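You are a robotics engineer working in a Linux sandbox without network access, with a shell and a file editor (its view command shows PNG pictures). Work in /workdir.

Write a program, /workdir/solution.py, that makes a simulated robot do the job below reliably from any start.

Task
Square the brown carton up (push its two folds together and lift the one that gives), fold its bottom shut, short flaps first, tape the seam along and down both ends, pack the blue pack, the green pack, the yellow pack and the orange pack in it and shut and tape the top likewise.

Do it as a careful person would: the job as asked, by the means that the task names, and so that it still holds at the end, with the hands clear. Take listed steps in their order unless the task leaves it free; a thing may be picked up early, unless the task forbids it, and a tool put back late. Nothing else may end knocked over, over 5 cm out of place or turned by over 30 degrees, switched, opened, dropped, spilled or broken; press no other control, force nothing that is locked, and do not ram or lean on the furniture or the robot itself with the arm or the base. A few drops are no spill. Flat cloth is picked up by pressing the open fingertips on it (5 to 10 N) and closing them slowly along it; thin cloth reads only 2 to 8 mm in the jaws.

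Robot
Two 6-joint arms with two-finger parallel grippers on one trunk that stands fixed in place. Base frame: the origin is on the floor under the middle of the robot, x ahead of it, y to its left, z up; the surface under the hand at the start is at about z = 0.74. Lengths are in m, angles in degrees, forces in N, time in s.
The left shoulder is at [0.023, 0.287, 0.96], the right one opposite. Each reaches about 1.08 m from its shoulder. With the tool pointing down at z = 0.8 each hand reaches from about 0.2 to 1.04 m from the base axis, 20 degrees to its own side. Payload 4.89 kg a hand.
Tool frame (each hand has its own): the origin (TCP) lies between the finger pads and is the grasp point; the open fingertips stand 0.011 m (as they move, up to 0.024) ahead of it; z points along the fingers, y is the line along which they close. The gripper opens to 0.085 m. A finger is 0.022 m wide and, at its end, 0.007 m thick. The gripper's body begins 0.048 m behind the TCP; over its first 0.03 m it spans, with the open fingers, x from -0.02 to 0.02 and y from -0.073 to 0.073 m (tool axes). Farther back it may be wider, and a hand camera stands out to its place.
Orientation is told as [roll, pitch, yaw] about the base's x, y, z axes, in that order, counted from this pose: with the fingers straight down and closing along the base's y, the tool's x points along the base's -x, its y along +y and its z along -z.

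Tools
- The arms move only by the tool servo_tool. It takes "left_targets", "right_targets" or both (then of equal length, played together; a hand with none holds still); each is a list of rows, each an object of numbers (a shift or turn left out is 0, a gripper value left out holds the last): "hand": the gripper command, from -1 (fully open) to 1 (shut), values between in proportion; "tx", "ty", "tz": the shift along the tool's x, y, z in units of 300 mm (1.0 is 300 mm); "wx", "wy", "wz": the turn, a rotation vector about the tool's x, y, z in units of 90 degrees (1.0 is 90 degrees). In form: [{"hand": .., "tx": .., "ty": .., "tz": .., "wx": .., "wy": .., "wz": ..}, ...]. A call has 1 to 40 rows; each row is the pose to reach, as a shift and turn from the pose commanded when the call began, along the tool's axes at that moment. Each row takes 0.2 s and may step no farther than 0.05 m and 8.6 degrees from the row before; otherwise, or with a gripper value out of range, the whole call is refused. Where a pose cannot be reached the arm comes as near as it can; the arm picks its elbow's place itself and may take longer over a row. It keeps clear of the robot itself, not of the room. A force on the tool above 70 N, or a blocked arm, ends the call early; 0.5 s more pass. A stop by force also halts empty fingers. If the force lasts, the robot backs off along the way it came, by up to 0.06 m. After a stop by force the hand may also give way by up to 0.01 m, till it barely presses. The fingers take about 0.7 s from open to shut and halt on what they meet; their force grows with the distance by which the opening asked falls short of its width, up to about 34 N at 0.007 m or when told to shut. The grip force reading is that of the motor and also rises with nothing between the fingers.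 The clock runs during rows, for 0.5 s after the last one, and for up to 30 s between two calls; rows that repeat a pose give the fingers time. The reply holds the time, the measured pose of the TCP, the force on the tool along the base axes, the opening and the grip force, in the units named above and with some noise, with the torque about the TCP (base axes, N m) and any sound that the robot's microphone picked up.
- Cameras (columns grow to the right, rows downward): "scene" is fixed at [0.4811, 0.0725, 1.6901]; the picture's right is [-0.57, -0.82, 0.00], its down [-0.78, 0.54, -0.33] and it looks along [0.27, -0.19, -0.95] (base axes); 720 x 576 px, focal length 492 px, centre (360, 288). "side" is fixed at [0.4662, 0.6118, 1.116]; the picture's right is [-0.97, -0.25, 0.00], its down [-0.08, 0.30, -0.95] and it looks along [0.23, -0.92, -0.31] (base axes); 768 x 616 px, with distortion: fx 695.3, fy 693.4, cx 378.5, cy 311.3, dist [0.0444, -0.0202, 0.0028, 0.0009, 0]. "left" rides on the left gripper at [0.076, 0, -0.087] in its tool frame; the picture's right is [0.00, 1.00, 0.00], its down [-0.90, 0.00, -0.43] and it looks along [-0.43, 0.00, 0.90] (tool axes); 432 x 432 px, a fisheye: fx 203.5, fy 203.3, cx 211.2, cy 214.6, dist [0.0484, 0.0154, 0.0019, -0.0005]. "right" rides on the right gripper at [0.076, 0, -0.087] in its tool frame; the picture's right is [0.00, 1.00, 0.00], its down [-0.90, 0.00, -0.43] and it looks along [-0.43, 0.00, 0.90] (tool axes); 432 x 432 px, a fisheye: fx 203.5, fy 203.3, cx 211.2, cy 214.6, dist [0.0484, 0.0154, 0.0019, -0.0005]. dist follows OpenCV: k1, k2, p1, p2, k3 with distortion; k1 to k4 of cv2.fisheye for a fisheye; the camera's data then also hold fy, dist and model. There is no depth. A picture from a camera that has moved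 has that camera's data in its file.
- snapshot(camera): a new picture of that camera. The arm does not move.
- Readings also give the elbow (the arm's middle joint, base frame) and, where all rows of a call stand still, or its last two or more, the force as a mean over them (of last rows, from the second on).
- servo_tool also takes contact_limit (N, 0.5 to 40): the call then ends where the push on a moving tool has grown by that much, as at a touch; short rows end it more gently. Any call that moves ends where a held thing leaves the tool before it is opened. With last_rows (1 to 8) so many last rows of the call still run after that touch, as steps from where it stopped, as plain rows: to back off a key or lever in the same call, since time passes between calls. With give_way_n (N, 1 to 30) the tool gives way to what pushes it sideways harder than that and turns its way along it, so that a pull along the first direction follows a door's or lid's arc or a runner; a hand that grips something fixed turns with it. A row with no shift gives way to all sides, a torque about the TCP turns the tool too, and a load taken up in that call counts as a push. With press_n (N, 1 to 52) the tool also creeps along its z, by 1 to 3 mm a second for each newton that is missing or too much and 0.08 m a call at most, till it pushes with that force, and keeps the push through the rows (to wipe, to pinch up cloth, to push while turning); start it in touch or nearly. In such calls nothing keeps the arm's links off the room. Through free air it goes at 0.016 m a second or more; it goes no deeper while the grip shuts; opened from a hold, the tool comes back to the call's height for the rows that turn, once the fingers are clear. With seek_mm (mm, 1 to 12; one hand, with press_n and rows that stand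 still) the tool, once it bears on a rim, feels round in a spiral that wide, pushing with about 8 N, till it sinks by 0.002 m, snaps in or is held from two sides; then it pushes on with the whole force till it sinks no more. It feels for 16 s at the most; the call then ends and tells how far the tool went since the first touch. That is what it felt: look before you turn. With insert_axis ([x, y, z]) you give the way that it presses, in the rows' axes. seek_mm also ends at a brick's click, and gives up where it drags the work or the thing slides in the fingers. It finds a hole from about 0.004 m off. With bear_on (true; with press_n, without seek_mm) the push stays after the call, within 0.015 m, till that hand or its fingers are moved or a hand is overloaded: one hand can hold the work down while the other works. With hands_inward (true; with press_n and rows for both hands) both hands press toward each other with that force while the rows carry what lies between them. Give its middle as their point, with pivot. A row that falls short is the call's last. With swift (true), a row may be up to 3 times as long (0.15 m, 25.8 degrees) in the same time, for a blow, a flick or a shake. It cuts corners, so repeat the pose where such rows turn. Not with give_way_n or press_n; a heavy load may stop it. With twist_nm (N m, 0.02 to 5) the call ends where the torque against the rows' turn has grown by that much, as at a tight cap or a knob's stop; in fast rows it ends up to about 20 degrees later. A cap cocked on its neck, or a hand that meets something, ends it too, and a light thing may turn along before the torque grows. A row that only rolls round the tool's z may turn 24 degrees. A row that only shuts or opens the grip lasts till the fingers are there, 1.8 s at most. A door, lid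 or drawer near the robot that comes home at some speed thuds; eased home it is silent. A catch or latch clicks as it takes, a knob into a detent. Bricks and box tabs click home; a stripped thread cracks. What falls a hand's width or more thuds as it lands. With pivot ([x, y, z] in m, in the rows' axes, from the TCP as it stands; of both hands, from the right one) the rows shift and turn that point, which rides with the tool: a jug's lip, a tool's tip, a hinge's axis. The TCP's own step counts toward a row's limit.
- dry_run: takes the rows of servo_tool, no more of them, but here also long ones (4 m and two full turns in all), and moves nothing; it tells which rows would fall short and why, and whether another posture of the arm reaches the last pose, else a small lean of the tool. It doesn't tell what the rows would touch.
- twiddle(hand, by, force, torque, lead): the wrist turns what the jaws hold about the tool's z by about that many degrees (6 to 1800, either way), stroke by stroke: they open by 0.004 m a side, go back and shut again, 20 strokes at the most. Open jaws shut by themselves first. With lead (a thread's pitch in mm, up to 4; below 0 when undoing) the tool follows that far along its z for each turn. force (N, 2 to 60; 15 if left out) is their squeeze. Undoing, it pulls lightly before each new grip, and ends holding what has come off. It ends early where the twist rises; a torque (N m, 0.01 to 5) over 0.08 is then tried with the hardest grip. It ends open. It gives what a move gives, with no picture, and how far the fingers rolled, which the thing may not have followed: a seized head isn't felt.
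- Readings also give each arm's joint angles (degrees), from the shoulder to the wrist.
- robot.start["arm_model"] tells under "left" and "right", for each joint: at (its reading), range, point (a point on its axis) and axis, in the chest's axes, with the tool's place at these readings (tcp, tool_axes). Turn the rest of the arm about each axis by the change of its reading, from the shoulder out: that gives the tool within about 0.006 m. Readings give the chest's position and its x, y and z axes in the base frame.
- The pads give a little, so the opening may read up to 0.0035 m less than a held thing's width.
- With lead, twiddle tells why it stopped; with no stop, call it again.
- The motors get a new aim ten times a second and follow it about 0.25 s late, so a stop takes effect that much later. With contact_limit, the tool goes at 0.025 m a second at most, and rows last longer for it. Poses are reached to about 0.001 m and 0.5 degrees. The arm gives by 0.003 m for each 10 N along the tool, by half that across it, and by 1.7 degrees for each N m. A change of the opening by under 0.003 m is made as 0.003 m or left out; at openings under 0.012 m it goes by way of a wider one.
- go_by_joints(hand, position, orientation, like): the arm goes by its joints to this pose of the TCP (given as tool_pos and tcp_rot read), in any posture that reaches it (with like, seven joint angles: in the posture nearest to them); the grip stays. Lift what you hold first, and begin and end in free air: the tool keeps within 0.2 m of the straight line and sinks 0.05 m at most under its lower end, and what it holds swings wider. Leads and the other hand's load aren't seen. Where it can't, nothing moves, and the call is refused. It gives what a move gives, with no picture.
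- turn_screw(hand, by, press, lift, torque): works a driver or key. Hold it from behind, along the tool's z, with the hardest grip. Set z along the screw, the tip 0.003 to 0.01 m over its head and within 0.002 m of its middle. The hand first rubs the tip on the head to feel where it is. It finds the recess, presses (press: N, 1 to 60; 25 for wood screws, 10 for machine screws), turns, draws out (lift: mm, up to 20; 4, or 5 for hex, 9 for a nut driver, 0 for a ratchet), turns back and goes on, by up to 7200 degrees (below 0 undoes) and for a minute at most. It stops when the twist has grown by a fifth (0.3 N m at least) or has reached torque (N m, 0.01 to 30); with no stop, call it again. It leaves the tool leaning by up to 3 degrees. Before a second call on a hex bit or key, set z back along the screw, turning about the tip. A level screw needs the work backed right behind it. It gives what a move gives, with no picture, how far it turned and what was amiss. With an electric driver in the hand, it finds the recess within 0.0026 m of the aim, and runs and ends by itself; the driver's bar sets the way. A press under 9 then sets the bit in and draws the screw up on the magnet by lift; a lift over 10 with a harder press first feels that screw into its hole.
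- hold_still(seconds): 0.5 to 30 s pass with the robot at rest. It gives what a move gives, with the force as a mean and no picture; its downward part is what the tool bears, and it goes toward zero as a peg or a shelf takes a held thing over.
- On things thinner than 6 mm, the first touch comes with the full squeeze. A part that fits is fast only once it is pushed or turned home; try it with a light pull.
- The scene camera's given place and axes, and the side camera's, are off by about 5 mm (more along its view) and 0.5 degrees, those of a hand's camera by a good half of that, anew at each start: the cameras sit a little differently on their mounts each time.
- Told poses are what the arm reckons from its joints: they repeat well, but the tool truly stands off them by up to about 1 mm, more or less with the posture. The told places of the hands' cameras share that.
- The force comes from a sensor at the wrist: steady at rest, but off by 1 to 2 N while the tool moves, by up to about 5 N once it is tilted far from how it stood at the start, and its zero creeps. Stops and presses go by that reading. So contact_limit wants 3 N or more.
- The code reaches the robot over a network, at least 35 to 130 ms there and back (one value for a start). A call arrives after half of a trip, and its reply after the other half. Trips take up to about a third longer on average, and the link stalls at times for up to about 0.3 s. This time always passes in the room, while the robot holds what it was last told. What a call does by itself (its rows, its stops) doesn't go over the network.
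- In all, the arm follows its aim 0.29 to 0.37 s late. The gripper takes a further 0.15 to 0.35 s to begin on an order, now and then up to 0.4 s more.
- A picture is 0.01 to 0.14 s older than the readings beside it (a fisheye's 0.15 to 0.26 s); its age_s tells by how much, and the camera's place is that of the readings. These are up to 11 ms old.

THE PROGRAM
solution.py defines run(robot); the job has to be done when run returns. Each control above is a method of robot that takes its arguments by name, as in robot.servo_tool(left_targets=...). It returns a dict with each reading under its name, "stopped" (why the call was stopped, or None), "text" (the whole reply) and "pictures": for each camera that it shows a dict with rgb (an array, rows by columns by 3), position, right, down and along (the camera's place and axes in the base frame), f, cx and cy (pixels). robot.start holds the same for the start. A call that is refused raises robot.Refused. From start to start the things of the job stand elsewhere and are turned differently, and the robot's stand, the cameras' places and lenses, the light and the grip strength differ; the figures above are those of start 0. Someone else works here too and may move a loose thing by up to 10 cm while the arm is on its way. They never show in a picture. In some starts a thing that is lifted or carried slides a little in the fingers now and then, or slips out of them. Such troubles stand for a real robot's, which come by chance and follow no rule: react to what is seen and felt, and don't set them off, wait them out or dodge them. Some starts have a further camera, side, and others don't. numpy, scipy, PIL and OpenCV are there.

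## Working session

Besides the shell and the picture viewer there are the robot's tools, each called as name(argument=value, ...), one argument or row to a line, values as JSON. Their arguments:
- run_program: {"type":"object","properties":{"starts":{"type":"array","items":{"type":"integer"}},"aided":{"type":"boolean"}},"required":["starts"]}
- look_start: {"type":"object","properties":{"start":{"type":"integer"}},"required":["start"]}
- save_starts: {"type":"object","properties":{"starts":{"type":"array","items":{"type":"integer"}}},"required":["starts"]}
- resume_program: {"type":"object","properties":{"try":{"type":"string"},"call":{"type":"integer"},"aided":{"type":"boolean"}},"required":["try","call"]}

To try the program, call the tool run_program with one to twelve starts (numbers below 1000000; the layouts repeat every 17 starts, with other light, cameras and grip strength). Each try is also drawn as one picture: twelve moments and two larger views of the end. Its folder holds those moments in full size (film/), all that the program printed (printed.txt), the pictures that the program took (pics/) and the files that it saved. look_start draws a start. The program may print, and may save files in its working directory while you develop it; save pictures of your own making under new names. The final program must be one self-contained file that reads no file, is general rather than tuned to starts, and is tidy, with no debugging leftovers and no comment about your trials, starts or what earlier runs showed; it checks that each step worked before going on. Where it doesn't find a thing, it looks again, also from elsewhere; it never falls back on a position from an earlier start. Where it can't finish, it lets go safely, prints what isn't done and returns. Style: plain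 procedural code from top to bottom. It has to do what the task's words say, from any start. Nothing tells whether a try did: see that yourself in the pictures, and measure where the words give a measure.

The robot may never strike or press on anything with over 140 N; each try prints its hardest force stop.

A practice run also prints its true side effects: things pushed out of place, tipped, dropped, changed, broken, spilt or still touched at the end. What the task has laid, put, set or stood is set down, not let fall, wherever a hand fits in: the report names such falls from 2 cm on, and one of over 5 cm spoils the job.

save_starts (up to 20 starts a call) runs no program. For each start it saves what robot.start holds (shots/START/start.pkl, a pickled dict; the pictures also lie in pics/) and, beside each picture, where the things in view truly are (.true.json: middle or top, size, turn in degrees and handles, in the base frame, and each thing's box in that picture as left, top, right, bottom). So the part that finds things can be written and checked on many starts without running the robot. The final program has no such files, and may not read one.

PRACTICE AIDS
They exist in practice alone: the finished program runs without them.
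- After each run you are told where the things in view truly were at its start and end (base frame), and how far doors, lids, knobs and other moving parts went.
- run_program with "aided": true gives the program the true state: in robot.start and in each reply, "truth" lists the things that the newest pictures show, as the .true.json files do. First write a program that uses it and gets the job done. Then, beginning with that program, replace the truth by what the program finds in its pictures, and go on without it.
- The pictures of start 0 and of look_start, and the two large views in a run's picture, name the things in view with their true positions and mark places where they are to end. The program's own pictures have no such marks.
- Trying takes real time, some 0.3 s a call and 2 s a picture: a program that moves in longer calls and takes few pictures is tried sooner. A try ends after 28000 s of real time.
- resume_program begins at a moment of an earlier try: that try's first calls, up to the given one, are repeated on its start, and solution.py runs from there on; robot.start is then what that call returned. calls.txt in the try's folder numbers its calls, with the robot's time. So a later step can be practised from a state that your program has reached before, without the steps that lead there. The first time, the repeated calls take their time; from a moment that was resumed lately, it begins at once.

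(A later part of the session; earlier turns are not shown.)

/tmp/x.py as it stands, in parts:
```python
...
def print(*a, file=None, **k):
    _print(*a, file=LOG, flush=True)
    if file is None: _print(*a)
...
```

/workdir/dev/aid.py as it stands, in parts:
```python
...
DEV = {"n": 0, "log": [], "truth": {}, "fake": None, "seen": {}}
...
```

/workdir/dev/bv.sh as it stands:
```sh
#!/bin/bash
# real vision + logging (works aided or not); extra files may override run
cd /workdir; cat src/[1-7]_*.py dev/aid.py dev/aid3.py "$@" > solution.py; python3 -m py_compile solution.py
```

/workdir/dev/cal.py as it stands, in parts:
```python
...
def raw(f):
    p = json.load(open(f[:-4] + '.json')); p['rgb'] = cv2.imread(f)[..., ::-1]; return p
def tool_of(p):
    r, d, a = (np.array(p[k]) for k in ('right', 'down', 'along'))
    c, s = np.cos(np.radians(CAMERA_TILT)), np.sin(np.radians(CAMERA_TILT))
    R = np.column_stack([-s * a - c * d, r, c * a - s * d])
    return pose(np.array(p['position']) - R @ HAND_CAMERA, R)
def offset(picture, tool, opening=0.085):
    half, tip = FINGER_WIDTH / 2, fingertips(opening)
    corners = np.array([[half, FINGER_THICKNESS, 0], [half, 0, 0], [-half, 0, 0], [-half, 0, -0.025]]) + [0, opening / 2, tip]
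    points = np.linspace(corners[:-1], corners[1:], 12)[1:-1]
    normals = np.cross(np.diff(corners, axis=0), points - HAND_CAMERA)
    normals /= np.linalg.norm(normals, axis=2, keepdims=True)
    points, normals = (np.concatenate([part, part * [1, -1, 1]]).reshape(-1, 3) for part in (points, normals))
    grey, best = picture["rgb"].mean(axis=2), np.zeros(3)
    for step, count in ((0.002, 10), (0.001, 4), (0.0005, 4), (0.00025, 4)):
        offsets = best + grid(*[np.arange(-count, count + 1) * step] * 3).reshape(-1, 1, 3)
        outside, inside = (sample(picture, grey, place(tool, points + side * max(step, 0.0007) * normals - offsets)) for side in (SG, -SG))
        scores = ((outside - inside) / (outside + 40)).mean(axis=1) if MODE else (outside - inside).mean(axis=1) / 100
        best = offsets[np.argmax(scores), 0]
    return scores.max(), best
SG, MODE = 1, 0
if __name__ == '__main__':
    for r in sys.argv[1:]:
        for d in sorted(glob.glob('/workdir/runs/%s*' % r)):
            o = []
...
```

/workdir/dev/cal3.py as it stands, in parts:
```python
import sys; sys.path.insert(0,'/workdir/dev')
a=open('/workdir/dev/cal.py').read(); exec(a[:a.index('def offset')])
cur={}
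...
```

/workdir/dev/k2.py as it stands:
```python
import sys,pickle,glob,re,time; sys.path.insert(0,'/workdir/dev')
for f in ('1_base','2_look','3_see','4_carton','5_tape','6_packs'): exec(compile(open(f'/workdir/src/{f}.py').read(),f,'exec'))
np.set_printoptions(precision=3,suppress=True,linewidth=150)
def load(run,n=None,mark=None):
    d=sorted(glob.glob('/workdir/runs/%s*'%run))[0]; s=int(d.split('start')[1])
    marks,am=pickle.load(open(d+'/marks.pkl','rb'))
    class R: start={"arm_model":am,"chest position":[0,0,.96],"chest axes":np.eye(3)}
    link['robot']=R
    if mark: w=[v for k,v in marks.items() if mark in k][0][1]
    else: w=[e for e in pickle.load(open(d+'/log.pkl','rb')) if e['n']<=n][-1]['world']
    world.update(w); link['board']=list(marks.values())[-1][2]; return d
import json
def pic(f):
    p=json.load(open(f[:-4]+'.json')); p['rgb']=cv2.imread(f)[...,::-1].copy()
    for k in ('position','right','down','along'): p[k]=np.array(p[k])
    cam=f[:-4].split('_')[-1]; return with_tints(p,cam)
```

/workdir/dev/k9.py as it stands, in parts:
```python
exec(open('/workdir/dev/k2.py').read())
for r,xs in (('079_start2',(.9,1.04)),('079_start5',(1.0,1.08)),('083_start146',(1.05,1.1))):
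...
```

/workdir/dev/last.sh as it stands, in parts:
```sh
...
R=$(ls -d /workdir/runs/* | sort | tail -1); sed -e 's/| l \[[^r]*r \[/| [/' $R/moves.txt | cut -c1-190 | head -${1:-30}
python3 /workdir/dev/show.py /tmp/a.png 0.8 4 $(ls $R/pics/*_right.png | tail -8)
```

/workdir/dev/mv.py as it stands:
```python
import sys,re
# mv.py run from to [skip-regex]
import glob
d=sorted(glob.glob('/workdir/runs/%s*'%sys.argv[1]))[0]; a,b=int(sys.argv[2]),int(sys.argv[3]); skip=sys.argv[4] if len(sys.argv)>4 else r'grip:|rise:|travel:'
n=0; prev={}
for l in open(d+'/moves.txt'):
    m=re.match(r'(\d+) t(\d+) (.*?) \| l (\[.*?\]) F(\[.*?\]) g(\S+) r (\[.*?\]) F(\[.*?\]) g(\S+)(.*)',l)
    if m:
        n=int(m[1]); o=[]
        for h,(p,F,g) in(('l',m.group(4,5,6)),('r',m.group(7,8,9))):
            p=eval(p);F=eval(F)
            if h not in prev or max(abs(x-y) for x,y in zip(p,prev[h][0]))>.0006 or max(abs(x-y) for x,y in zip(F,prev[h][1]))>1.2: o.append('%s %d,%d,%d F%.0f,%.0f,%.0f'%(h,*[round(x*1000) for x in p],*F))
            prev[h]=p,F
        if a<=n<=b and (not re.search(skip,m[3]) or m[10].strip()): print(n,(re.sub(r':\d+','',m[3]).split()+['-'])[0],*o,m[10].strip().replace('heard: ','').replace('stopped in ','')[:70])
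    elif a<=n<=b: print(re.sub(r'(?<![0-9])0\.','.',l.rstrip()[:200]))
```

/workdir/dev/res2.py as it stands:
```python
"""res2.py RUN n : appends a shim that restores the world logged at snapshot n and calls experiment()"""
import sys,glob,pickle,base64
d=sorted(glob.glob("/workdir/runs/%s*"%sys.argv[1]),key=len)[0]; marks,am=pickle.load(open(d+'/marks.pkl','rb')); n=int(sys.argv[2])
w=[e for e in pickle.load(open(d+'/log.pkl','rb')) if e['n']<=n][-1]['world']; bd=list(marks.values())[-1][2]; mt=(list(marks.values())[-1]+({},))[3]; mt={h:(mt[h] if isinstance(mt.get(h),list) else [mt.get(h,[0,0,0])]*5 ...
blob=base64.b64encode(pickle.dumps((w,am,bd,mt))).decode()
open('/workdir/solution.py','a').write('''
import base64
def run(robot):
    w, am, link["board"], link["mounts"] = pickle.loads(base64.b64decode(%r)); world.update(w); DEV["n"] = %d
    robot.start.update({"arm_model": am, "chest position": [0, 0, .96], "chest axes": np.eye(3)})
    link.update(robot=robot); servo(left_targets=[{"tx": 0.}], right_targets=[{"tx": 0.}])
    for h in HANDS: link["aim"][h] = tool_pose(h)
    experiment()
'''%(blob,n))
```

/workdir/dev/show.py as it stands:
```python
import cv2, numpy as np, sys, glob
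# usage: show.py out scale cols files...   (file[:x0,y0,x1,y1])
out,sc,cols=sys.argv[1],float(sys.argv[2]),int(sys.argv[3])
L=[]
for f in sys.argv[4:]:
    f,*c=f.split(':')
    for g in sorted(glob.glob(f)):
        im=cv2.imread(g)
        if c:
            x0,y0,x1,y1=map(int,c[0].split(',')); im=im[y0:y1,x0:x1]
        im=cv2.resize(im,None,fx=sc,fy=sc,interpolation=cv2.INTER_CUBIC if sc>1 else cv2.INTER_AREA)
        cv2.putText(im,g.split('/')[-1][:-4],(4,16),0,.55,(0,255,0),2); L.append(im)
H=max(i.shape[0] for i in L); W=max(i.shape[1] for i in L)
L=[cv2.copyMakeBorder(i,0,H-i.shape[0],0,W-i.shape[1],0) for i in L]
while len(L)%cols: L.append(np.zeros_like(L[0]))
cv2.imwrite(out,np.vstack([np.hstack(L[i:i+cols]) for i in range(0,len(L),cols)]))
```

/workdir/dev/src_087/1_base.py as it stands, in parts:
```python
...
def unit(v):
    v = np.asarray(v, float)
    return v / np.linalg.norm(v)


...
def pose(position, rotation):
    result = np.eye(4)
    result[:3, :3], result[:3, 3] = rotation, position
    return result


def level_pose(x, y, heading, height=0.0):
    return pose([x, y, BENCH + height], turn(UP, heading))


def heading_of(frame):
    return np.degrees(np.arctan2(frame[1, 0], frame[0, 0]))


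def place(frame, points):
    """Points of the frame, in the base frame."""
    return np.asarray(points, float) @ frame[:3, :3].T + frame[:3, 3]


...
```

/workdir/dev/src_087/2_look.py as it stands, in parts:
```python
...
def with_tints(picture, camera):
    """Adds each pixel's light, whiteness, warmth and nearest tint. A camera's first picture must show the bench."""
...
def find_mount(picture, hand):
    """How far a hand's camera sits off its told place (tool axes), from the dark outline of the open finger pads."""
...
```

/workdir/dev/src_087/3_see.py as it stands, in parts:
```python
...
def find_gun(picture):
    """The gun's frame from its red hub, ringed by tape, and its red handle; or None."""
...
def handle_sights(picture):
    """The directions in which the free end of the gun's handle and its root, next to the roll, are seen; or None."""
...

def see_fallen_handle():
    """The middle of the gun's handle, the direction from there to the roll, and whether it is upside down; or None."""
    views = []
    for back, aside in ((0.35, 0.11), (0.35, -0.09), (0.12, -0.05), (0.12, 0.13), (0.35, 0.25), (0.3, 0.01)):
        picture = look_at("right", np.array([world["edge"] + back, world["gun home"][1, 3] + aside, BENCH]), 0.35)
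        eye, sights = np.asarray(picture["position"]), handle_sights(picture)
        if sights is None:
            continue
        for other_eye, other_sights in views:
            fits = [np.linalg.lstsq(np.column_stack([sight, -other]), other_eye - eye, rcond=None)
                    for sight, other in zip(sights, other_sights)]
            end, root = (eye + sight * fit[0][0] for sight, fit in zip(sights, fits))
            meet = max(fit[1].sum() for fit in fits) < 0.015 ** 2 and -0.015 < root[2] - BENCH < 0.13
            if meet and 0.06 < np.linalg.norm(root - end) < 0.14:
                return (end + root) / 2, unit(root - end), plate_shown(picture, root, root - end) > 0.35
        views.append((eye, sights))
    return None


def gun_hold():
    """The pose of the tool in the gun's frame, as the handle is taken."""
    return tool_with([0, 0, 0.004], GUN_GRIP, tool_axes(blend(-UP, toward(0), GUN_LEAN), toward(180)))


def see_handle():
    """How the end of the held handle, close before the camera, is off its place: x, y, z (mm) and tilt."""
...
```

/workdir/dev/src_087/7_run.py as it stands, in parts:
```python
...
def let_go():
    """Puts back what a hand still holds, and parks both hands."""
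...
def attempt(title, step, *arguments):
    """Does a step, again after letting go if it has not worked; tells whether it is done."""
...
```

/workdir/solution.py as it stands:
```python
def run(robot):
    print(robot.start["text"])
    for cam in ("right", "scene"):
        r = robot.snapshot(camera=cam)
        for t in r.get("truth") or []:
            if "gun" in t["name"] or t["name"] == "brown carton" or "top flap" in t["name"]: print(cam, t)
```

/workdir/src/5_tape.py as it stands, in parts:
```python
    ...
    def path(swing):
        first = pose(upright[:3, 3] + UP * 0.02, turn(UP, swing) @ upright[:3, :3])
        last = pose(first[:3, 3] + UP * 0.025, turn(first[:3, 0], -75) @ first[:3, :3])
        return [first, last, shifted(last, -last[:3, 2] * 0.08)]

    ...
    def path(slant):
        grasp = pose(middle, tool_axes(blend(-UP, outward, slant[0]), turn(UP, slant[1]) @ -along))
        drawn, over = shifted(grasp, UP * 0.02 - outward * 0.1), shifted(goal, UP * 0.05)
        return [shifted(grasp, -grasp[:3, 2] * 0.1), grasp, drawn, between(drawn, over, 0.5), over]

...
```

```bash
cd /workdir && cat dev/cal.py | head -30; cat > dev/hs.py <<'E'
"""hs.py RUN from to : see_handle offline on a final-build run's right pictures"""
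import sys; sys.path.insert(0,'/workdir/dev')
a=open('/workdir/dev/cal.py').read(); exec(a[:a.index('def offset')])
cur={}
def tool_pose(h): return cur['t']
def reading(h,n): return .085
def prep(d):
    link['mounts']['right']=[]; link['board'].clear()
    F=sorted(glob.glob(d+'/pics/*_right.png'),key=lambda f:int(f.split('/')[-1].split('_')[0]))[1:]
    for f in F[:4]:
        p=raw(f); cur['t']=tool_of(p); link['mounts']['right'].append(find_mount(p,'right'))
    pic(F[0]); return F
if __name__=='__main__':
    d=sorted(glob.glob('/workdir/runs/%s*'%sys.argv[1]))[0]; F=prep(d); print('mount',np.array(link['mounts']['right'])*1000)
    for f in F:
        n=int(f.split('/')[-1].split('_')[0])
        if int(sys.argv[2])<=n<=int(sys.argv[3]):
            snapshot=lambda c:pic(f)
            try: print(n,see_handle().round(1))
            except Trouble: print(n,'-')
E
python3 dev/hs.py 088_start174 476 510;  python3 dev/hs.py 088_start174 545 570; python3 dev/mv.py 089 415 428
```

```text
import glob, json, re, sys, time, pickle, os
import numpy as np, cv2
src = "".join(open(f).read() for f in sorted(glob.glob('/workdir/src/[1-7]_*.py')))
exec(src)
np.set_printoptions(precision=1, suppress=True, linewidth=170)
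def raw(f):
    p = json.load(open(f[:-4] + '.json')); p['rgb'] = cv2.imread(f)[..., ::-1]; return p
def tool_of(p):
    r, d, a = (np.array(p[k]) for k in ('right', 'down', 'along'))
    c, s = np.cos(np.radians(CAMERA_TILT)), np.sin(np.radians(CAMERA_TILT))
    R = np.column_stack([-s * a - c * d, r, c * a - s * d])
    return pose(np.array(p['position']) - R @ HAND_CAMERA, R)
def offset(picture, tool, opening=0.085):
    half, tip = FINGER_WIDTH / 2, fingertips(opening)
    corners = np.array([[half, FINGER_THICKNESS, 0], [half, 0, 0], [-half, 0, 0], [-half, 0, -0.025]]) + [0, opening / 2, tip]
    points = np.linspace(corners[:-1], corners[1:], 12)[1:-1]
    normals = np.cross(np.diff(corners, axis=0), points - HAND_CAMERA)
    normals /= np.linalg.norm(normals, axis=2, keepdims=True)
    points, normals = (np.concatenate([part, part * [1, -1, 1]]).reshape(-1, 3) for part in (points, normals))
    grey, best = picture["rgb"].mean(axis=2), np.zeros(3)
    for step, count in ((0.002, 10), (0.001, 4), (0.0005, 4), (0.00025, 4)):
        offsets = best + grid(*[np.arange(-count, count + 1) * step] * 3).reshape(-1, 1, 3)
        outside, inside = (sample(picture, grey, place(tool, points + side * max(step, 0.0007) * normals - offsets)) for side in (SG, -SG))
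        scores = ((outside - inside) / (outside + 40)).mean(axis=1) if MODE else (outside - inside).mean(axis=1) / 100
        best = offsets[np.argmax(scores), 0]
    return scores.max(), best
SG, MODE = 1, 0
if __name__ == '__main__':
    for r in sys.argv[1:]:
        for d in sorted(glob.glob('/workdir/runs/%s*' % r)):
   >> 416 gun (array([ .894 , -.4775]), 8)
419 come_down r 832,-503,832 F0,-0,0 
420 close_on_handle r 832,-503,772 F0,-0,1 
   >> 422 handle [4.3 .5 .4 .9] (array([4.3, 1.8, .5]), 0) roller [460. -65. -22.]
423 lift_gun r 832,-503,801 F1,-0,-4 
   >> 425 handle [4.6 1.1 4.5 3.6] (array([ 4.1,  1. , -1.5]), 3) roller [460. -66. 167.]
   >> 427 handle [4.5 1.  4.7 2.8] (array([ 4.8,  1.2, -2. ]), 93) roller [164.   9.  96.]
428 roll r 888,-259,1010 F-0,-0,-4 
   >> 429 handle [4.5 1.  4.6 2.7] (array([ 5.3,  1.4, -2.8]), 90) roller [145.   .   6.]Traceback (most recent call last):
  File "/workdir/dev/hs.py", line 14, in <module>
    d=sorted(glob.glob('/workdir/runs/%s*'%sys.argv[1]))[0]; F=prep(d); print('mount',np.array(link['mounts']['right'])*1000)
                                                               ~~~~^^^
  File "/workdir/dev/hs.py", line 12, in prep
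    pic(F[0]); return F
    ^^^
NameError: name 'pic' is not defined
Traceback (most recent call last):
  File "/workdir/dev/hs.py", line 14, in <module>
    d=sorted(glob.glob('/workdir/runs/%s*'%sys.argv[1]))[0]; F=prep(d); print('mount',np.array(link['mounts']['right'])*1000)
                                                               ~~~~^^^
  File "/workdir/dev/hs.py", line 12, in prep
    pic(F[0]); return F
    ^^^
NameError: name 'pic' is not defined
```

```bash
cd /workdir && python3 - <<'E'
p='dev/hs.py'; s=open(p).read()
s=s.replace("def prep(d):","""def pic(f):
    p=raw(f); p['rgb']=p['rgb'].copy()
    for k in ('position','right','down','along'): p[k]=np.array(p[k])
    return with_tints(p,'right')
def prep(d):""")
open(p,'w').write(s)
E
python3 dev/hs.py 088_start174 476 510;  python3 dev/hs.py 088_start174 545 570
```

```text
mount [[ 0.5  0.  -0.5]
 [ 0.   0.   0. ]
 [ 0.2  0.2 -0.2]
 [ 0.2  0.   0. ]]
478 [ 5.1  1.4 -0.6  2.4]
481 [5.2 0.5 6.8 5.3]
483 [9.5 0.7 6.1 6.5]
485 [9.3 0.7 6.  5.3]
487 [9.3 0.7 6.  5.5]
492 [ 9.5 -0.7  6.   5.2]
494 [ 9.6 -0.8  6.   5.7]
503 [10.   1.   6.2  6.4]
mount [[ 0.5  0.  -0.5]
 [ 0.   0.   0. ]
 [ 0.2  0.2 -0.2]
 [ 0.2  0.   0. ]]
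545 -
551 [ 5.1  1.  -0.9  2.4]
554 [5.5 0.7 4.4 4.6]
556 [5.2 0.4 4.  3.2]
558 [5.2 0.4 4.  2.7]
560 [5.2 0.4 4.1 3.8]
564 [ 5.3 -0.3  4.   2.8]
566 [ 5.3 -0.5  3.9  2.7]
570 [5.2 0.4 3.8 2.4]
```

```bash
cd /workdir && cat > /tmp/c.py <<'E'
exec(open('/workdir/dev/k2.py').read())
T=pose([0.8032,-0.1755,1.0657],Rotation.from_euler('xyz',[25.5,37.5,-118.7],degrees=True).as_matrix()@np.diag([-1.,1,-1]))
G=T@np.linalg.inv(gun_hold())   # nominal gun
c=np.array([0.841,-0.197,1.002]); h=np.array([0.802,-0.167,1.084])
print('centre in nominal gun frame',place(np.linalg.inv(G),c)*1000,'handle',place(np.linalg.inv(G),h)*1000)
B=level_pose(0.764,-0.132,-46,0.05)
print('in box: centre',place(np.linalg.inv(B),c)*1000,'handle',place(np.linalg.inv(B),h)*1000,'TCP',place(np.linalg.inv(B),T[:3,3])*1000)
print('nominal gun axes in box',(np.linalg.inv(B)@G)[:3,:3])
print('nominal roller',place(np.linalg.inv(B),place(G,ROLLER))*1000)
E
python3 /tmp/c.py; ls runs/090_start174/pics; python3 dev/show.py /tmp/a.png 1.2 2 'runs/090_start174/pics/*[1-9]_*.png'
```

```text
centre in nominal gun frame [  8.204   1.674 -14.571] handle [-84.721 -16.187  -0.752]
in box: centre [100.246  10.236 212.   ] handle [ 51.574   3.022 294.   ] TCP [ 58.522  -2.02  275.7  ]
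nominal gun axes in box [[ 0.342  0.94  -0.008]
 [-0.074  0.018 -0.997]
 [-0.937  0.342  0.076]]
nominal roller [ 96.377 -15.168  69.775]
497_right.json
497_right.png
498_scene.json
498_scene.png
```

View /tmp/a.png

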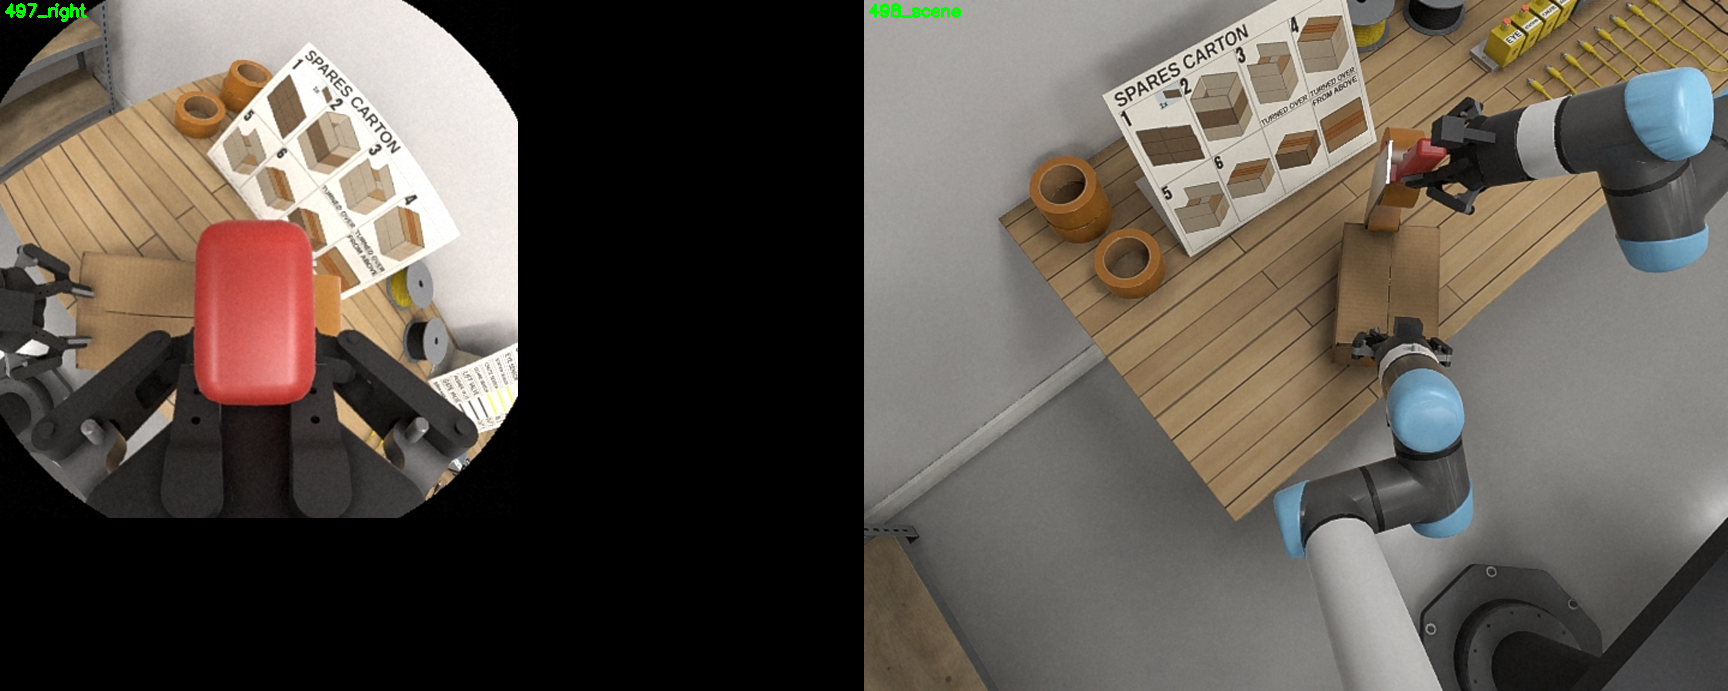

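```bash
cd /workdir && cat > dev/x12.py <<'E'
# DEV: after a slip at put-back
def see_fallen_handle(raw=see_fallen_handle):
    r = raw(); t = DEV["truth"].get("red tape gun"); _print("handle", r, t and (t["centre"], t["yaw"], t["tilt"], t.get("handles"))); return r
def experiment():
    world["held"] = None
    let_go()
    _print("home", world["gun home"][:3, 3], heading_of(world["gun home"]))
    _print("RESULT", attempt("put the tape gun back", return_gun), world["gun"][:3, 3], heading_of(world["gun"]))
    let_go()
E
bash dev/bv.sh dev/x12.py && python3 dev/res2.py 089_start174 489
```

```text
(no output)
```

resume_program(
  try="088_start174",
  call=580,
  aided=true,
)

```text
start 174: the program crashed; ended at 1303 s after 1 calls; force stops 0; side effects: pk gun on the floor; picture: runs/091_start174/film.png
truly, at the start (base frame, m): brown carton middle [0.854, -0.108, 0.742], turned -84.0 degrees; blue pack middle [0.705, 0.086, 0.757], turned -6.0 degrees; brown carton inside top [0.812, -0.112, 0.818], turned -84.0 degrees; green pack middle [0.814, 0.116, 0.755], turned -61.0 degrees; yellow pack middle [0.924, 0.195, 0.753], turned -68.0 degrees; orange pack middle [0.722, 0.224, 0.754], turned -47.0 degrees; brown carton back bottom flap middle [0.783, -0.266, 0.751], turned to 0.0 degrees (shut 90.0, open 0.0); brown carton right bottom flap middle [0.79, -0.296, 0.744], turned to -0.0 degrees (shut 90.0, open 0.0); brown carton front bottom flap middle [0.768, -0.117, 0.742], turned to 0.0 degrees (shut 90.0, open 0.0); brown carton left bottom flap middle [0.769, -0.087, 0.748], turned to 0.0 degrees (shut 90.0, open 0.0); brown carton back wall middle [0.869, -0.257, 0.751], turned to 178.0 degrees (shut 90.0, open 0.0); brown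 carton left wall middle [0.851, -0.078, 0.748], turned to 2.0 degrees (shut 90.0, open 0.0); brown carton back top flap middle [0.955, -0.249, 0.751], turned to 0.0 degrees (shut 90.0, open 0.0)
truly, at the end (base frame, m): brown carton middle [0.821, -0.08, 0.79], turned -46.0 degrees; yellow lead middle [0.788, -0.71, 0.743]; yellow plug middle [0.912, -0.685, 0.746], turned -90.0 degrees; yellow plug middle [0.912, -0.735, 0.746], turned -90.0 degrees; yellow plug middle [0.912, -0.785, 0.746], turned -90.0 degrees; yellow lead middle [0.788, -0.81, 0.743]; yellow plug middle [0.912, -0.835, 0.746], turned -90.0 degrees; yellow plug middle [0.912, -0.886, 0.746], turned -90.0 degrees; brown carton right wall middle [0.842, -0.212, 0.79], turned to 87.7 degrees (shut 90.0, open 0.0); black cable reel middle [1.181, -0.67, 0.775], turned 0.0 degrees; brown carton right top flap middle [0.814, -0.186, 0.834], turned to 89.9 degrees (shut 90.0, open 0.0); brown carton back wall middle [0.715, -0.191, 0.79], turned to 92.3 degrees (shut 90.0, open 0.0); brown carton back bottom flap middle [0.742, -0.164, 0.742], turned to 90.0 degrees (shut 90.0, open 0.0); brown carton back top flap middle [0.742, -0.164, 0.838], turned to 90.1 degrees (shut 90.0, open 0.0); yellow cable reel middle [1.251, -0.52, 0.775], turned 0.0 degrees
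truly, parts that move: brown carton back bottom flap turns from 90 (shut) to 0 (open) degrees: 0 at the start, 0 to 90 on the way, 90 at the end; brown carton right bottom flap turns from 90 (shut) to 0 (open) degrees: -0 at the start, -0 to -0 on the way, -0 at the end; brown carton front bottom flap turns from 90 (shut) to 0 (open) degrees: 0 at the start, 0 to 90 on the way, 90 at the end; brown carton left bottom flap turns from 90 (shut) to 0 (open) degrees: 0 at the start, 0 to 0 on the way, 0 at the end; brown carton back wall turns from 90 (shut) to 0 (open) degrees: 178 at the start, 92.3 to 178 on the way, 92.3 at the end; brown carton left wall turns from 90 (shut) to 0 (open) degrees: 2 at the start, 2 to 87.7 on the way, 87.7 at the end; brown carton back top flap turns from 90 (shut) to 0 (open) degrees: 0 at the start, 0 to 90.3 on the way, 90.1 at the end; brown carton left top flap turns from 90 (shut) to 0 (open) degrees: 90 at the start, 88.7 to 90 on the way, 89.9 at the end
Traceback (most recent call last):
  File "solution.py", line 1771, in run
    link.update(robot=robot); servo(left_targets=[{"tx": 0.}], right_targets=[{"tx": 0.}])
                              ~~~~~^^^^^^^^^^^^^^^^^^^^^^^^^^^^^^^^^^^^^^^^^^^^^^^^^^^^^^^
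  File "solution.py", line 1685, in servo
    r = _servo(**a); DEV["n"] += 1
  File "solution.py", line 255, in servo
    raise Slip(f"the {held['name']} has slipped out of the fingers")
<run_path>.Slip: the tape gun has slipped out of the fingers
```

```bash
cd /workdir && R=runs/088_start174/pics; python3 dev/show.py /tmp/a.png 0.7 5 $(ls $R/*_right.png | awk -F/ '{split($NF,a,"_"); if (a[1]>=606 && a[1]<=656) print}'); ls runs/091_start174 runs/091_start174/film; cat runs/091_start174/calls.txt | tail -30 | tr '\n' ';'
```

```text
runs/091_start174:
calls.txt
film
film.png
moves.txt
printed.txt
solution.py

runs/091_start174/film:
00_1043s.png
01_1043s.png
02_1099s.png
03_1099s.png
04_1157s.png
05_1157s.png
06_1219s.png
07_1219s.png
08_1284s.png
09_1284s.png
10_1303s.png
11_1303s.png
552 1248.1 s servo_tool;553 1248.3 s snapshot;554 1250.3 s servo_tool;555 1250.4 s snapshot;556 1253.5 s servo_tool;557 1255.3 s servo_tool;558 1257.0 s servo_tool;559 1262.2 s servo_tool;560 1268.8 s servo_tool;561 1269.0 s snapshot;562 1272.0 s servo_tool;563 1273.5 s servo_tool;564 1276.0 s servo_tool;565 1279.1 s servo_tool;566 1284.1 s servo_tool;567 1284.3 s snapshot;568 1285.7 s servo_tool;569 1285.8 s snapshot;570 1287.7 s servo_tool;571 1287.8 s snapshot;572 1289.6 s servo_tool;573 1289.8 s snapshot;574 1291.6 s servo_tool;575 1291.8 s snapshot;576 1293.8 s servo_tool;577 1295.8 s servo_tool;578 1297.7 s servo_tool;579 1299.8 s servo_tool;580 1301.8 s servo_tool;581 1302.9 s servo_tool;
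```

View /tmp/a.png

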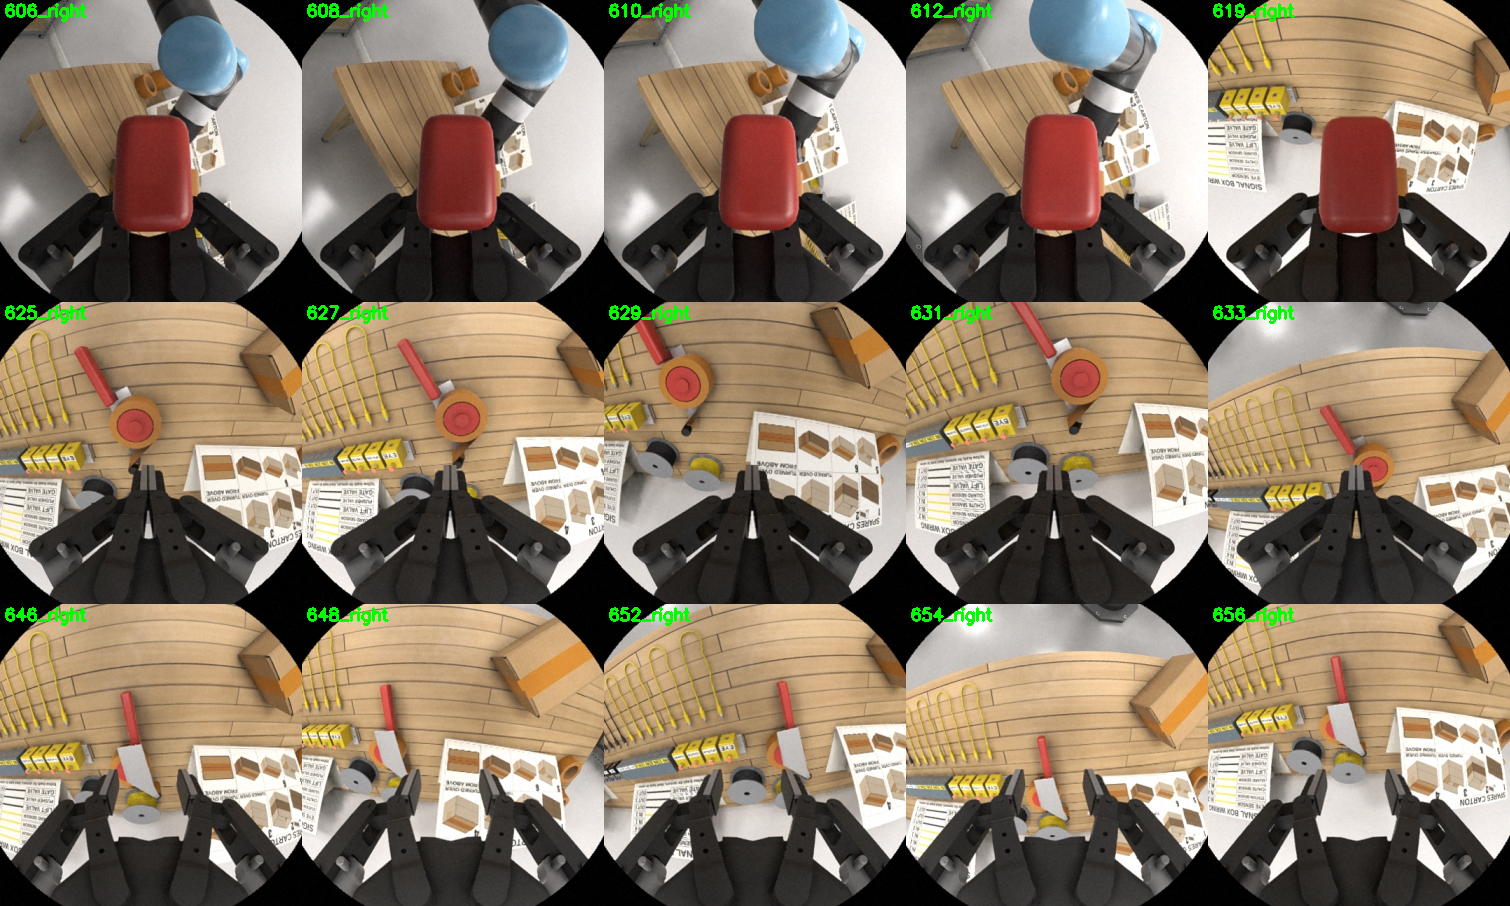

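```bash
cd /workdir; cat dev/fh.py; cat > /tmp/c.py <<'E'
import sys; sys.argv=['']; exec(open('/workdir/dev/hs.py').read().split("if __name__")[0])
np.set_printoptions(precision=3)
d='/workdir/runs/088_start174'; prep(d)
world.update({'edge':.652,'gun home':level_pose(.894,-.4775,8,GUN_HEIGHT)})
P=iter([627,629,631,633]); 
def look_at(*a):
    n=next(P); p=pic(d+'/pics/%d_right.png'%n); s=handle_sights(p); g=find_gun(p)
    print(n,'sights',None if s is None else [ (p['position']+v*(BENCH+.03-p['position'][2])/v[2]) for v in s],'gun',None if g is None else (g[:2,3],heading_of(g))); return p
_ps=plate_shown
def plate_shown(*a): v=_ps(*a); print('plate',v,a[1:]); return v
print(see_fallen_handle())
E
python3 /tmp/c.py
```

```text
import sys,os,re
a=open('/workdir/dev/cal2.py').read(); exec(a[:a.index('def one')])
np.set_printoptions(precision=2,suppress=True,linewidth=170)
_ps=plate_shown
def plate_shown(*a):
    global PS; PS=_ps(*a); return PS
for d in [d for a in sys.argv[1:] for d in sorted(glob.glob('/workdir/runs/%s*'%a)) if os.path.exists(d+'/log.pkl')]:
    L=pickle.load(open(d+'/log.pkl','rb')); P=[f for f in sorted(glob.glob(d+'/pics/*.png'),key=lambda f:int(f.split('/')[-1].split('_')[0])) if '/000_' not in f]
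    if not os.path.exists(d+'/marks.pkl'): continue
    P=P[len(P)-len(L):]
    link['board']=list(pickle.load(open(d+'/marks.pkl','rb'))[0].values())[-1][2]; G=[]; last=-9; seen=[]
    for i,(e,f) in enumerate(zip(L,P)):
        if 'see_fallen' in e['where']:
            if i!=last+1: G.append([])
            G[-1].append((e,f)); last=i
    for g in G:
        T=[e['truth']['red tape gun'] for e in L if 'red tape gun' in e['truth'] and e['n']>=g[0][0]['n']]
        if not T or len(seen)>2: continue
        t=T[0]; seen.append(t['centre']); world.update(g[0][0]['world']); it=iter(g); PS=None
        def look_at(*a):
            return with_tints(raw(next(it)[1]),'right')
        try: r=see_fallen_handle()
        except StopIteration: r=None
        h=np.array(t['handles'][0]); dr=unit(np.array(t['centre'])-h)
        print(d[-11:],g[0][0]['n'],len(g),'tilt',t['tilt'],h,r and (r[0],r[1],'dir %.2f'%(r[1]@dr),'plate %.2f'%PS))
627 sights [array([ 0.769, -0.597,  0.77 ]), array([ 0.882, -0.554,  0.77 ])] gun (array([ 0.9 , -0.53]), np.float64(21.280583264282683))
629 sights [array([ 0.799, -0.584,  0.77 ]), array([ 0.878, -0.551,  0.77 ])] gun None
631 sights [array([ 0.78 , -0.592,  0.77 ]), array([ 0.882, -0.553,  0.77 ])] gun (array([ 0.902, -0.53 ]), np.float64(21.83895936671762))
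plate 0.0 (array([ 0.881, -0.553,  0.775]), array([0.104, 0.041, 0.02 ]))
(array([ 0.829, -0.574,  0.765]), array([0.915, 0.362, 0.178]), np.False_)
```

```bash
cd /workdir && sed -i 's/P=iter(\[627,629,631,633\])/P=iter([629,631,633])/' /tmp/c.py && python3 /tmp/c.py; python3 dev/show.py /tmp/a.png 1.3 3 runs/088_start174/pics/629_right.png runs/088_start174/pics/631_right.png runs/088_start174/pics/633_right.png
```

```text
629 sights [array([ 0.799, -0.584,  0.77 ]), array([ 0.878, -0.551,  0.77 ])] gun None
631 sights [array([ 0.78 , -0.592,  0.77 ]), array([ 0.882, -0.553,  0.77 ])] gun (array([ 0.902, -0.53 ]), np.float64(21.83895936671762))
633 sights [array([ 0.77 , -0.596,  0.77 ]), array([ 0.882, -0.552,  0.77 ])] gun (array([ 0.896, -0.526]), np.float64(23.779626788295104))
plate 0.49 (array([ 0.882, -0.552,  0.77 ]), array([0.109, 0.05 , 0.026]))
(array([ 0.827, -0.577,  0.757]), array([0.888, 0.408, 0.211]), np.True_)
```

View /tmp/a.png

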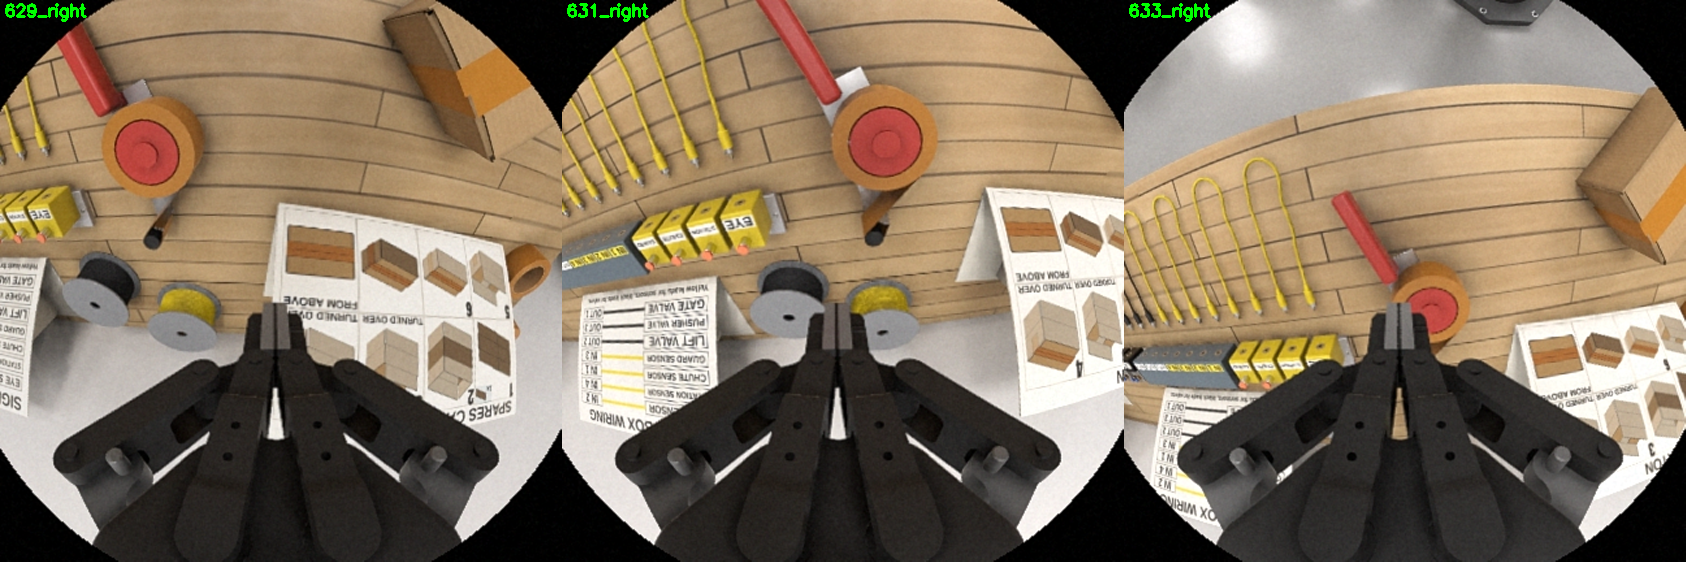

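```bash
cd /workdir && python3 - <<'E'
p='src/3_see.py'; s=open(p).read()
a=s[s.index("def see_fallen_handle():"):s.index("def gun_hold():")]
b='''def see_fallen_handle():
    """The middle of the gun's handle, the direction from there to the roll, and whether it is upside down; or None."""
    views = []
    for back, aside in ((0.35, 0.11), (0.35, -0.09), (0.12, -0.05), (0.12, 0.13), (0.35, 0.25), (0.3, 0.01)):
        picture = look_at("right", np.array([world["edge"] + back, world["gun home"][1, 3] + aside, BENCH]), 0.35)
        eye, sights = np.asarray(picture["position"]), handle_sights(picture)
        if sights is None:
            continue
        for other, other_sights in views:
            fits = [np.linalg.lstsq(np.column_stack([first, -second]), other["position"] - eye, rcond=None)
                    for first, second in zip(sights, other_sights)]
            end, root = (eye + sight * fit[0][0] for sight, fit in zip(sights, fits))
            meet = max(fit[1].sum() for fit in fits) < 0.015 ** 2 and -0.015 < root[2] - BENCH < 0.13
            if meet and 0.06 < np.linalg.norm(root - end) < 0.14:
                # The fingers are as grey as the plate, so one view of it is not enough.
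                covered = all(plate_shown(view, root, root - end) > 0.35 for view in (picture, other))
                return (end + root) / 2, unit(root - end), covered
        views.append((picture, sights))
    return None


'''
open(p,'w').write(s.replace(a,b))
p='dev/fh.py'; s=open(p).read()
s=s.replace("global PS; PS=_ps(*a); return PS","PS.append((round(_ps(*a),2),find_gun(a[0]) is not None)); return 1").replace("PS=None","PS=[]").replace("'plate %.2f'%PS","PS")
open(p,'w').write(s)
E
python3 /tmp/c.py | tail -3; python3 dev/fh.py 07 08
```

```text
plate 0.49 (array([ 0.882, -0.552,  0.77 ]), array([0.109, 0.05 , 0.026]))
plate 0.0 (array([ 0.882, -0.552,  0.77 ]), array([0.109, 0.05 , 0.026]))
(array([ 0.827, -0.577,  0.757]), array([0.888, 0.408, 0.211]), False)
079_start12 398 4 tilt 36 [ 0.93 -0.53  1.  ] None
079_start12 453 4 tilt 63 [ 0.93 -0.53  0.99] None
079_start12 508 4 tilt 176 [ 0.85 -0.53  0.76] (array([ 0.85, -0.53,  0.76]), array([-0.99, -0.16, -0.01]), 'dir 0.98', [(np.float64(0.76), False), (np.float64(0.8), False)])
079_start13 441 3 tilt 90 [ 0.75 -0.08  0.77] (array([ 0.75, -0.1 ,  0.79]), array([ 0.52, -0.8 ,  0.3 ]), 'dir 0.99', [(np.float64(0.1), False), (np.float64(0.0), False)])
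079_start13 472 3 tilt 90 [ 0.75 -0.08  0.77] (array([ 0.75, -0.1 ,  0.79]), array([ 0.48, -0.8 ,  0.36]), 'dir 0.98', [(np.float64(0.05), False), (np.float64(0.0), False)])
079_start13 497 3 tilt 90 [ 0.75 -0.08  0.77] (array([ 0.75, -0.09,  0.78]), array([ 0.47, -0.8 ,  0.37]), 'dir 0.98', [(np.float64(0.05), False), (np.float64(0.0), False)])
079_start16 421 4 tilt 61 [ 0.99 -0.41  0.96] None
079_start16 540 4 tilt 130 [ 0.92 -0.41  0.94] None
079_start16 603 2 tilt 90 [ 0.88 -0.37  0.77] (array([ 0.87, -0.38,  0.77]), array([-0.15, -0.92,  0.36]), 'dir 0.98', [(np.float64(0.0), False), (np.float64(0.1), False)])
/079_start2 143 2 tilt 176 [ 0.69 -0.52  0.76] (array([ 1.04, -0.49,  0.76]), array([-0.99,  0.13, -0.05]), 'dir 0.86', [(np.float64(0.69), False), (np.float64(0.6), False)])
/079_start2 197 4 tilt 176 [ 0.69 -0.52  0.76] None
/079_start2 249 2 tilt 176 [ 0.69 -0.52  0.76] None
/079_start5 139 4 tilt 176 [ 1.05 -0.59  0.76] (array([ 1.06, -0.6 ,  0.78]), array([-0.53,  0.84,  0.12]), 'dir 0.98', [(np.float64(0.71), False), (np.float64(0.77), False)])
/079_start5 192 4 tilt 176 [ 1.05 -0.59  0.76] (array([ 1.06, -0.61,  0.77]), array([-0.55,  0.81,  0.18]), 'dir 0.97', [(np.float64(0.65), False), (np.float64(0.72), False)])
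/079_start5 253 4 tilt 176 [ 1.05 -0.59  0.76] (array([ 1.06, -0.6 ,  0.78]), array([-0.54,  0.83,  0.14]), 'dir 0.98', [(np.float64(0.7), False), (np.float64(0.77), False)])
/079_start8 151 2 tilt 0 [ 0.7  -0.54  0.77] (array([ 1.04, -0.45,  0.77]), array([-0.29,  0.96,  0.  ]), 'dir 0.27', [(np.float64(0.09), True), (np.float64(0.09), True)])
080_start12 390 3 tilt 90 [ 0.65 -0.64  0.77] (array([ 0.99, -0.64,  0.78]), array([-0.18,  0.89,  0.41]), 'dir -0.19', [(np.float64(0.02), False), (np.float64(0.0), False)])
080_start12 426 4 tilt 0 [ 0.66 -0.63  0.77] None
82_start147 160 4 tilt 0 [ 0.72 -0.63  0.77] (array([ 0.72, -0.63,  0.79]), array([ 0.98,  0.13, -0.12]), 'dir 0.97', [(np.float64(0.01), True), (np.float64(0.0), True)])
82_start147 235 4 tilt 0 [ 0.73 -0.63  0.77] (array([ 0.72, -0.63,  0.79]), array([ 0.99,  0.14, -0.08]), 'dir 0.98', [(np.float64(0.02), True), (np.float64(0.0), True)])
82_start147 313 4 tilt 0 [ 0.73 -0.63  0.77] (array([ 0.72, -0.63,  0.78]), array([ 0.98,  0.14, -0.11]), 'dir 0.98', [(np.float64(0.02), True), (np.float64(0.0), True)])
83_start146 207 4 tilt 90 [ 0.8  -0.6   0.77] None
83_start146 230 4 tilt 3 [ 0.8  -0.6   0.77] None
83_start146 491 2 tilt 0 [ 1.23 -0.67  0.77] (array([ 1.24, -0.68,  0.75]), array([-0.24,  0.96, -0.18]), 'dir 0.91', [(np.float64(0.0), False), (np.float64(0.18), True)])
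```

```bash
cd /workdir && sed -i 's/root - end) > 0.35 for view/root - end) > 0.4 for view/' src/3_see.py && sed -i 's/    link.update(robot=robot); servo(left_targets=\[{"tx": 0.}\], right_targets=\[{"tx": 0.}\])/    link.update(robot=robot); h_ = world["held"]; world["held"] = None; servo(left_targets=[{"tx": 0.}], right_targets=[{"tx": 0.}]); world["held"] = h_/' dev/res2.py; grep -n "see_fallen\|take_gun" runs/079_start5/moves.txt | head -3; bash dev/bv.sh dev/x12.py && python3 dev/res2.py 079_start5 139; cat dev/x10.py
```

```text
107:94 t211 close_on_handle:1155 lift_gun:1207 take_gun:1242 | l [0.6435, -0.0393, 0.9359] F[-0.9, 1.2, 19.8] g0.0517 r [0.8417, -0.5614, 0.772] F[-0.2, -0.1, -1.6] g0.0656 
110:97 t215 lift_gun:1216 take_gun:1242 shut_and_tape:1580 | l [0.6435, -0.0393, 0.9359] F[-1.3, 1.4, 19.5] g0.0517 r [0.8412, -0.5615, 0.8016] F[-0.1, 0.0, -6.0] g0.0220 
111:98 t217 rise:340 lift_gun:1217 take_gun:1242 | l [0.6435, -0.0393, 0.9359] F[-0.7, 1.5, 19.4] g0.0517 r [0.8417, -0.5616, 0.9691] F[0.1, 0.6, -5.4] g0.0220 
# DEV: lets the gun fall at the far end, then stops (or goes on to the end of the bottom strip when GO_ON)
GO_ON = False
class Done(Exception): pass
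def lay_strip(box, raw=lay_strip):
    if DEV.get("dropped"): return raw(box)
    DEV["dropped"] = True
    share = (abs(link["robot"].start["right_tool_pos"][0]) * 7919) % 1
    bear("left", 18)
    travel(right=gun_at(box, 0.16, 0.1, 0) @ gun_hold())
    roll(box, (0.16 - 0.02 * share, 0.1 - 0.094 * share, 0), step=0.02)
    held = world["held"]; world["held"] = None
    grip(right=0.034); link["robot"].hold_still(seconds=2); DEV["n"] += 1; grip(right=SHUT)
    _print("dropped at share %.2f, call %d" % (share, DEV["n"]))
    if GO_ON: raise Slip("the tape gun has slipped out of the fingers")
    withdraw("right"); snapshot("scene"); _print("stop at call", DEV["n"])
    t = DEV["truth"].get("red tape gun") or (look_at("right", place(box, [0.3, 0, -0.1]), 0.4) and DEV["truth"].get("red tape gun"))
    _print("edge %.3f" % world["edge"], "box", box[:2, 3], t and {k: t[k] for k in t if k in ("centre", "yaw", "tilt", "handles")})
    raise Done
def roll_over(before, after, raw=roll_over):
    if before == "bottom up": raise Done
    return raw(before, after)
def run(robot, raw=run):
    try: raw(robot)
    except Done: pass
```

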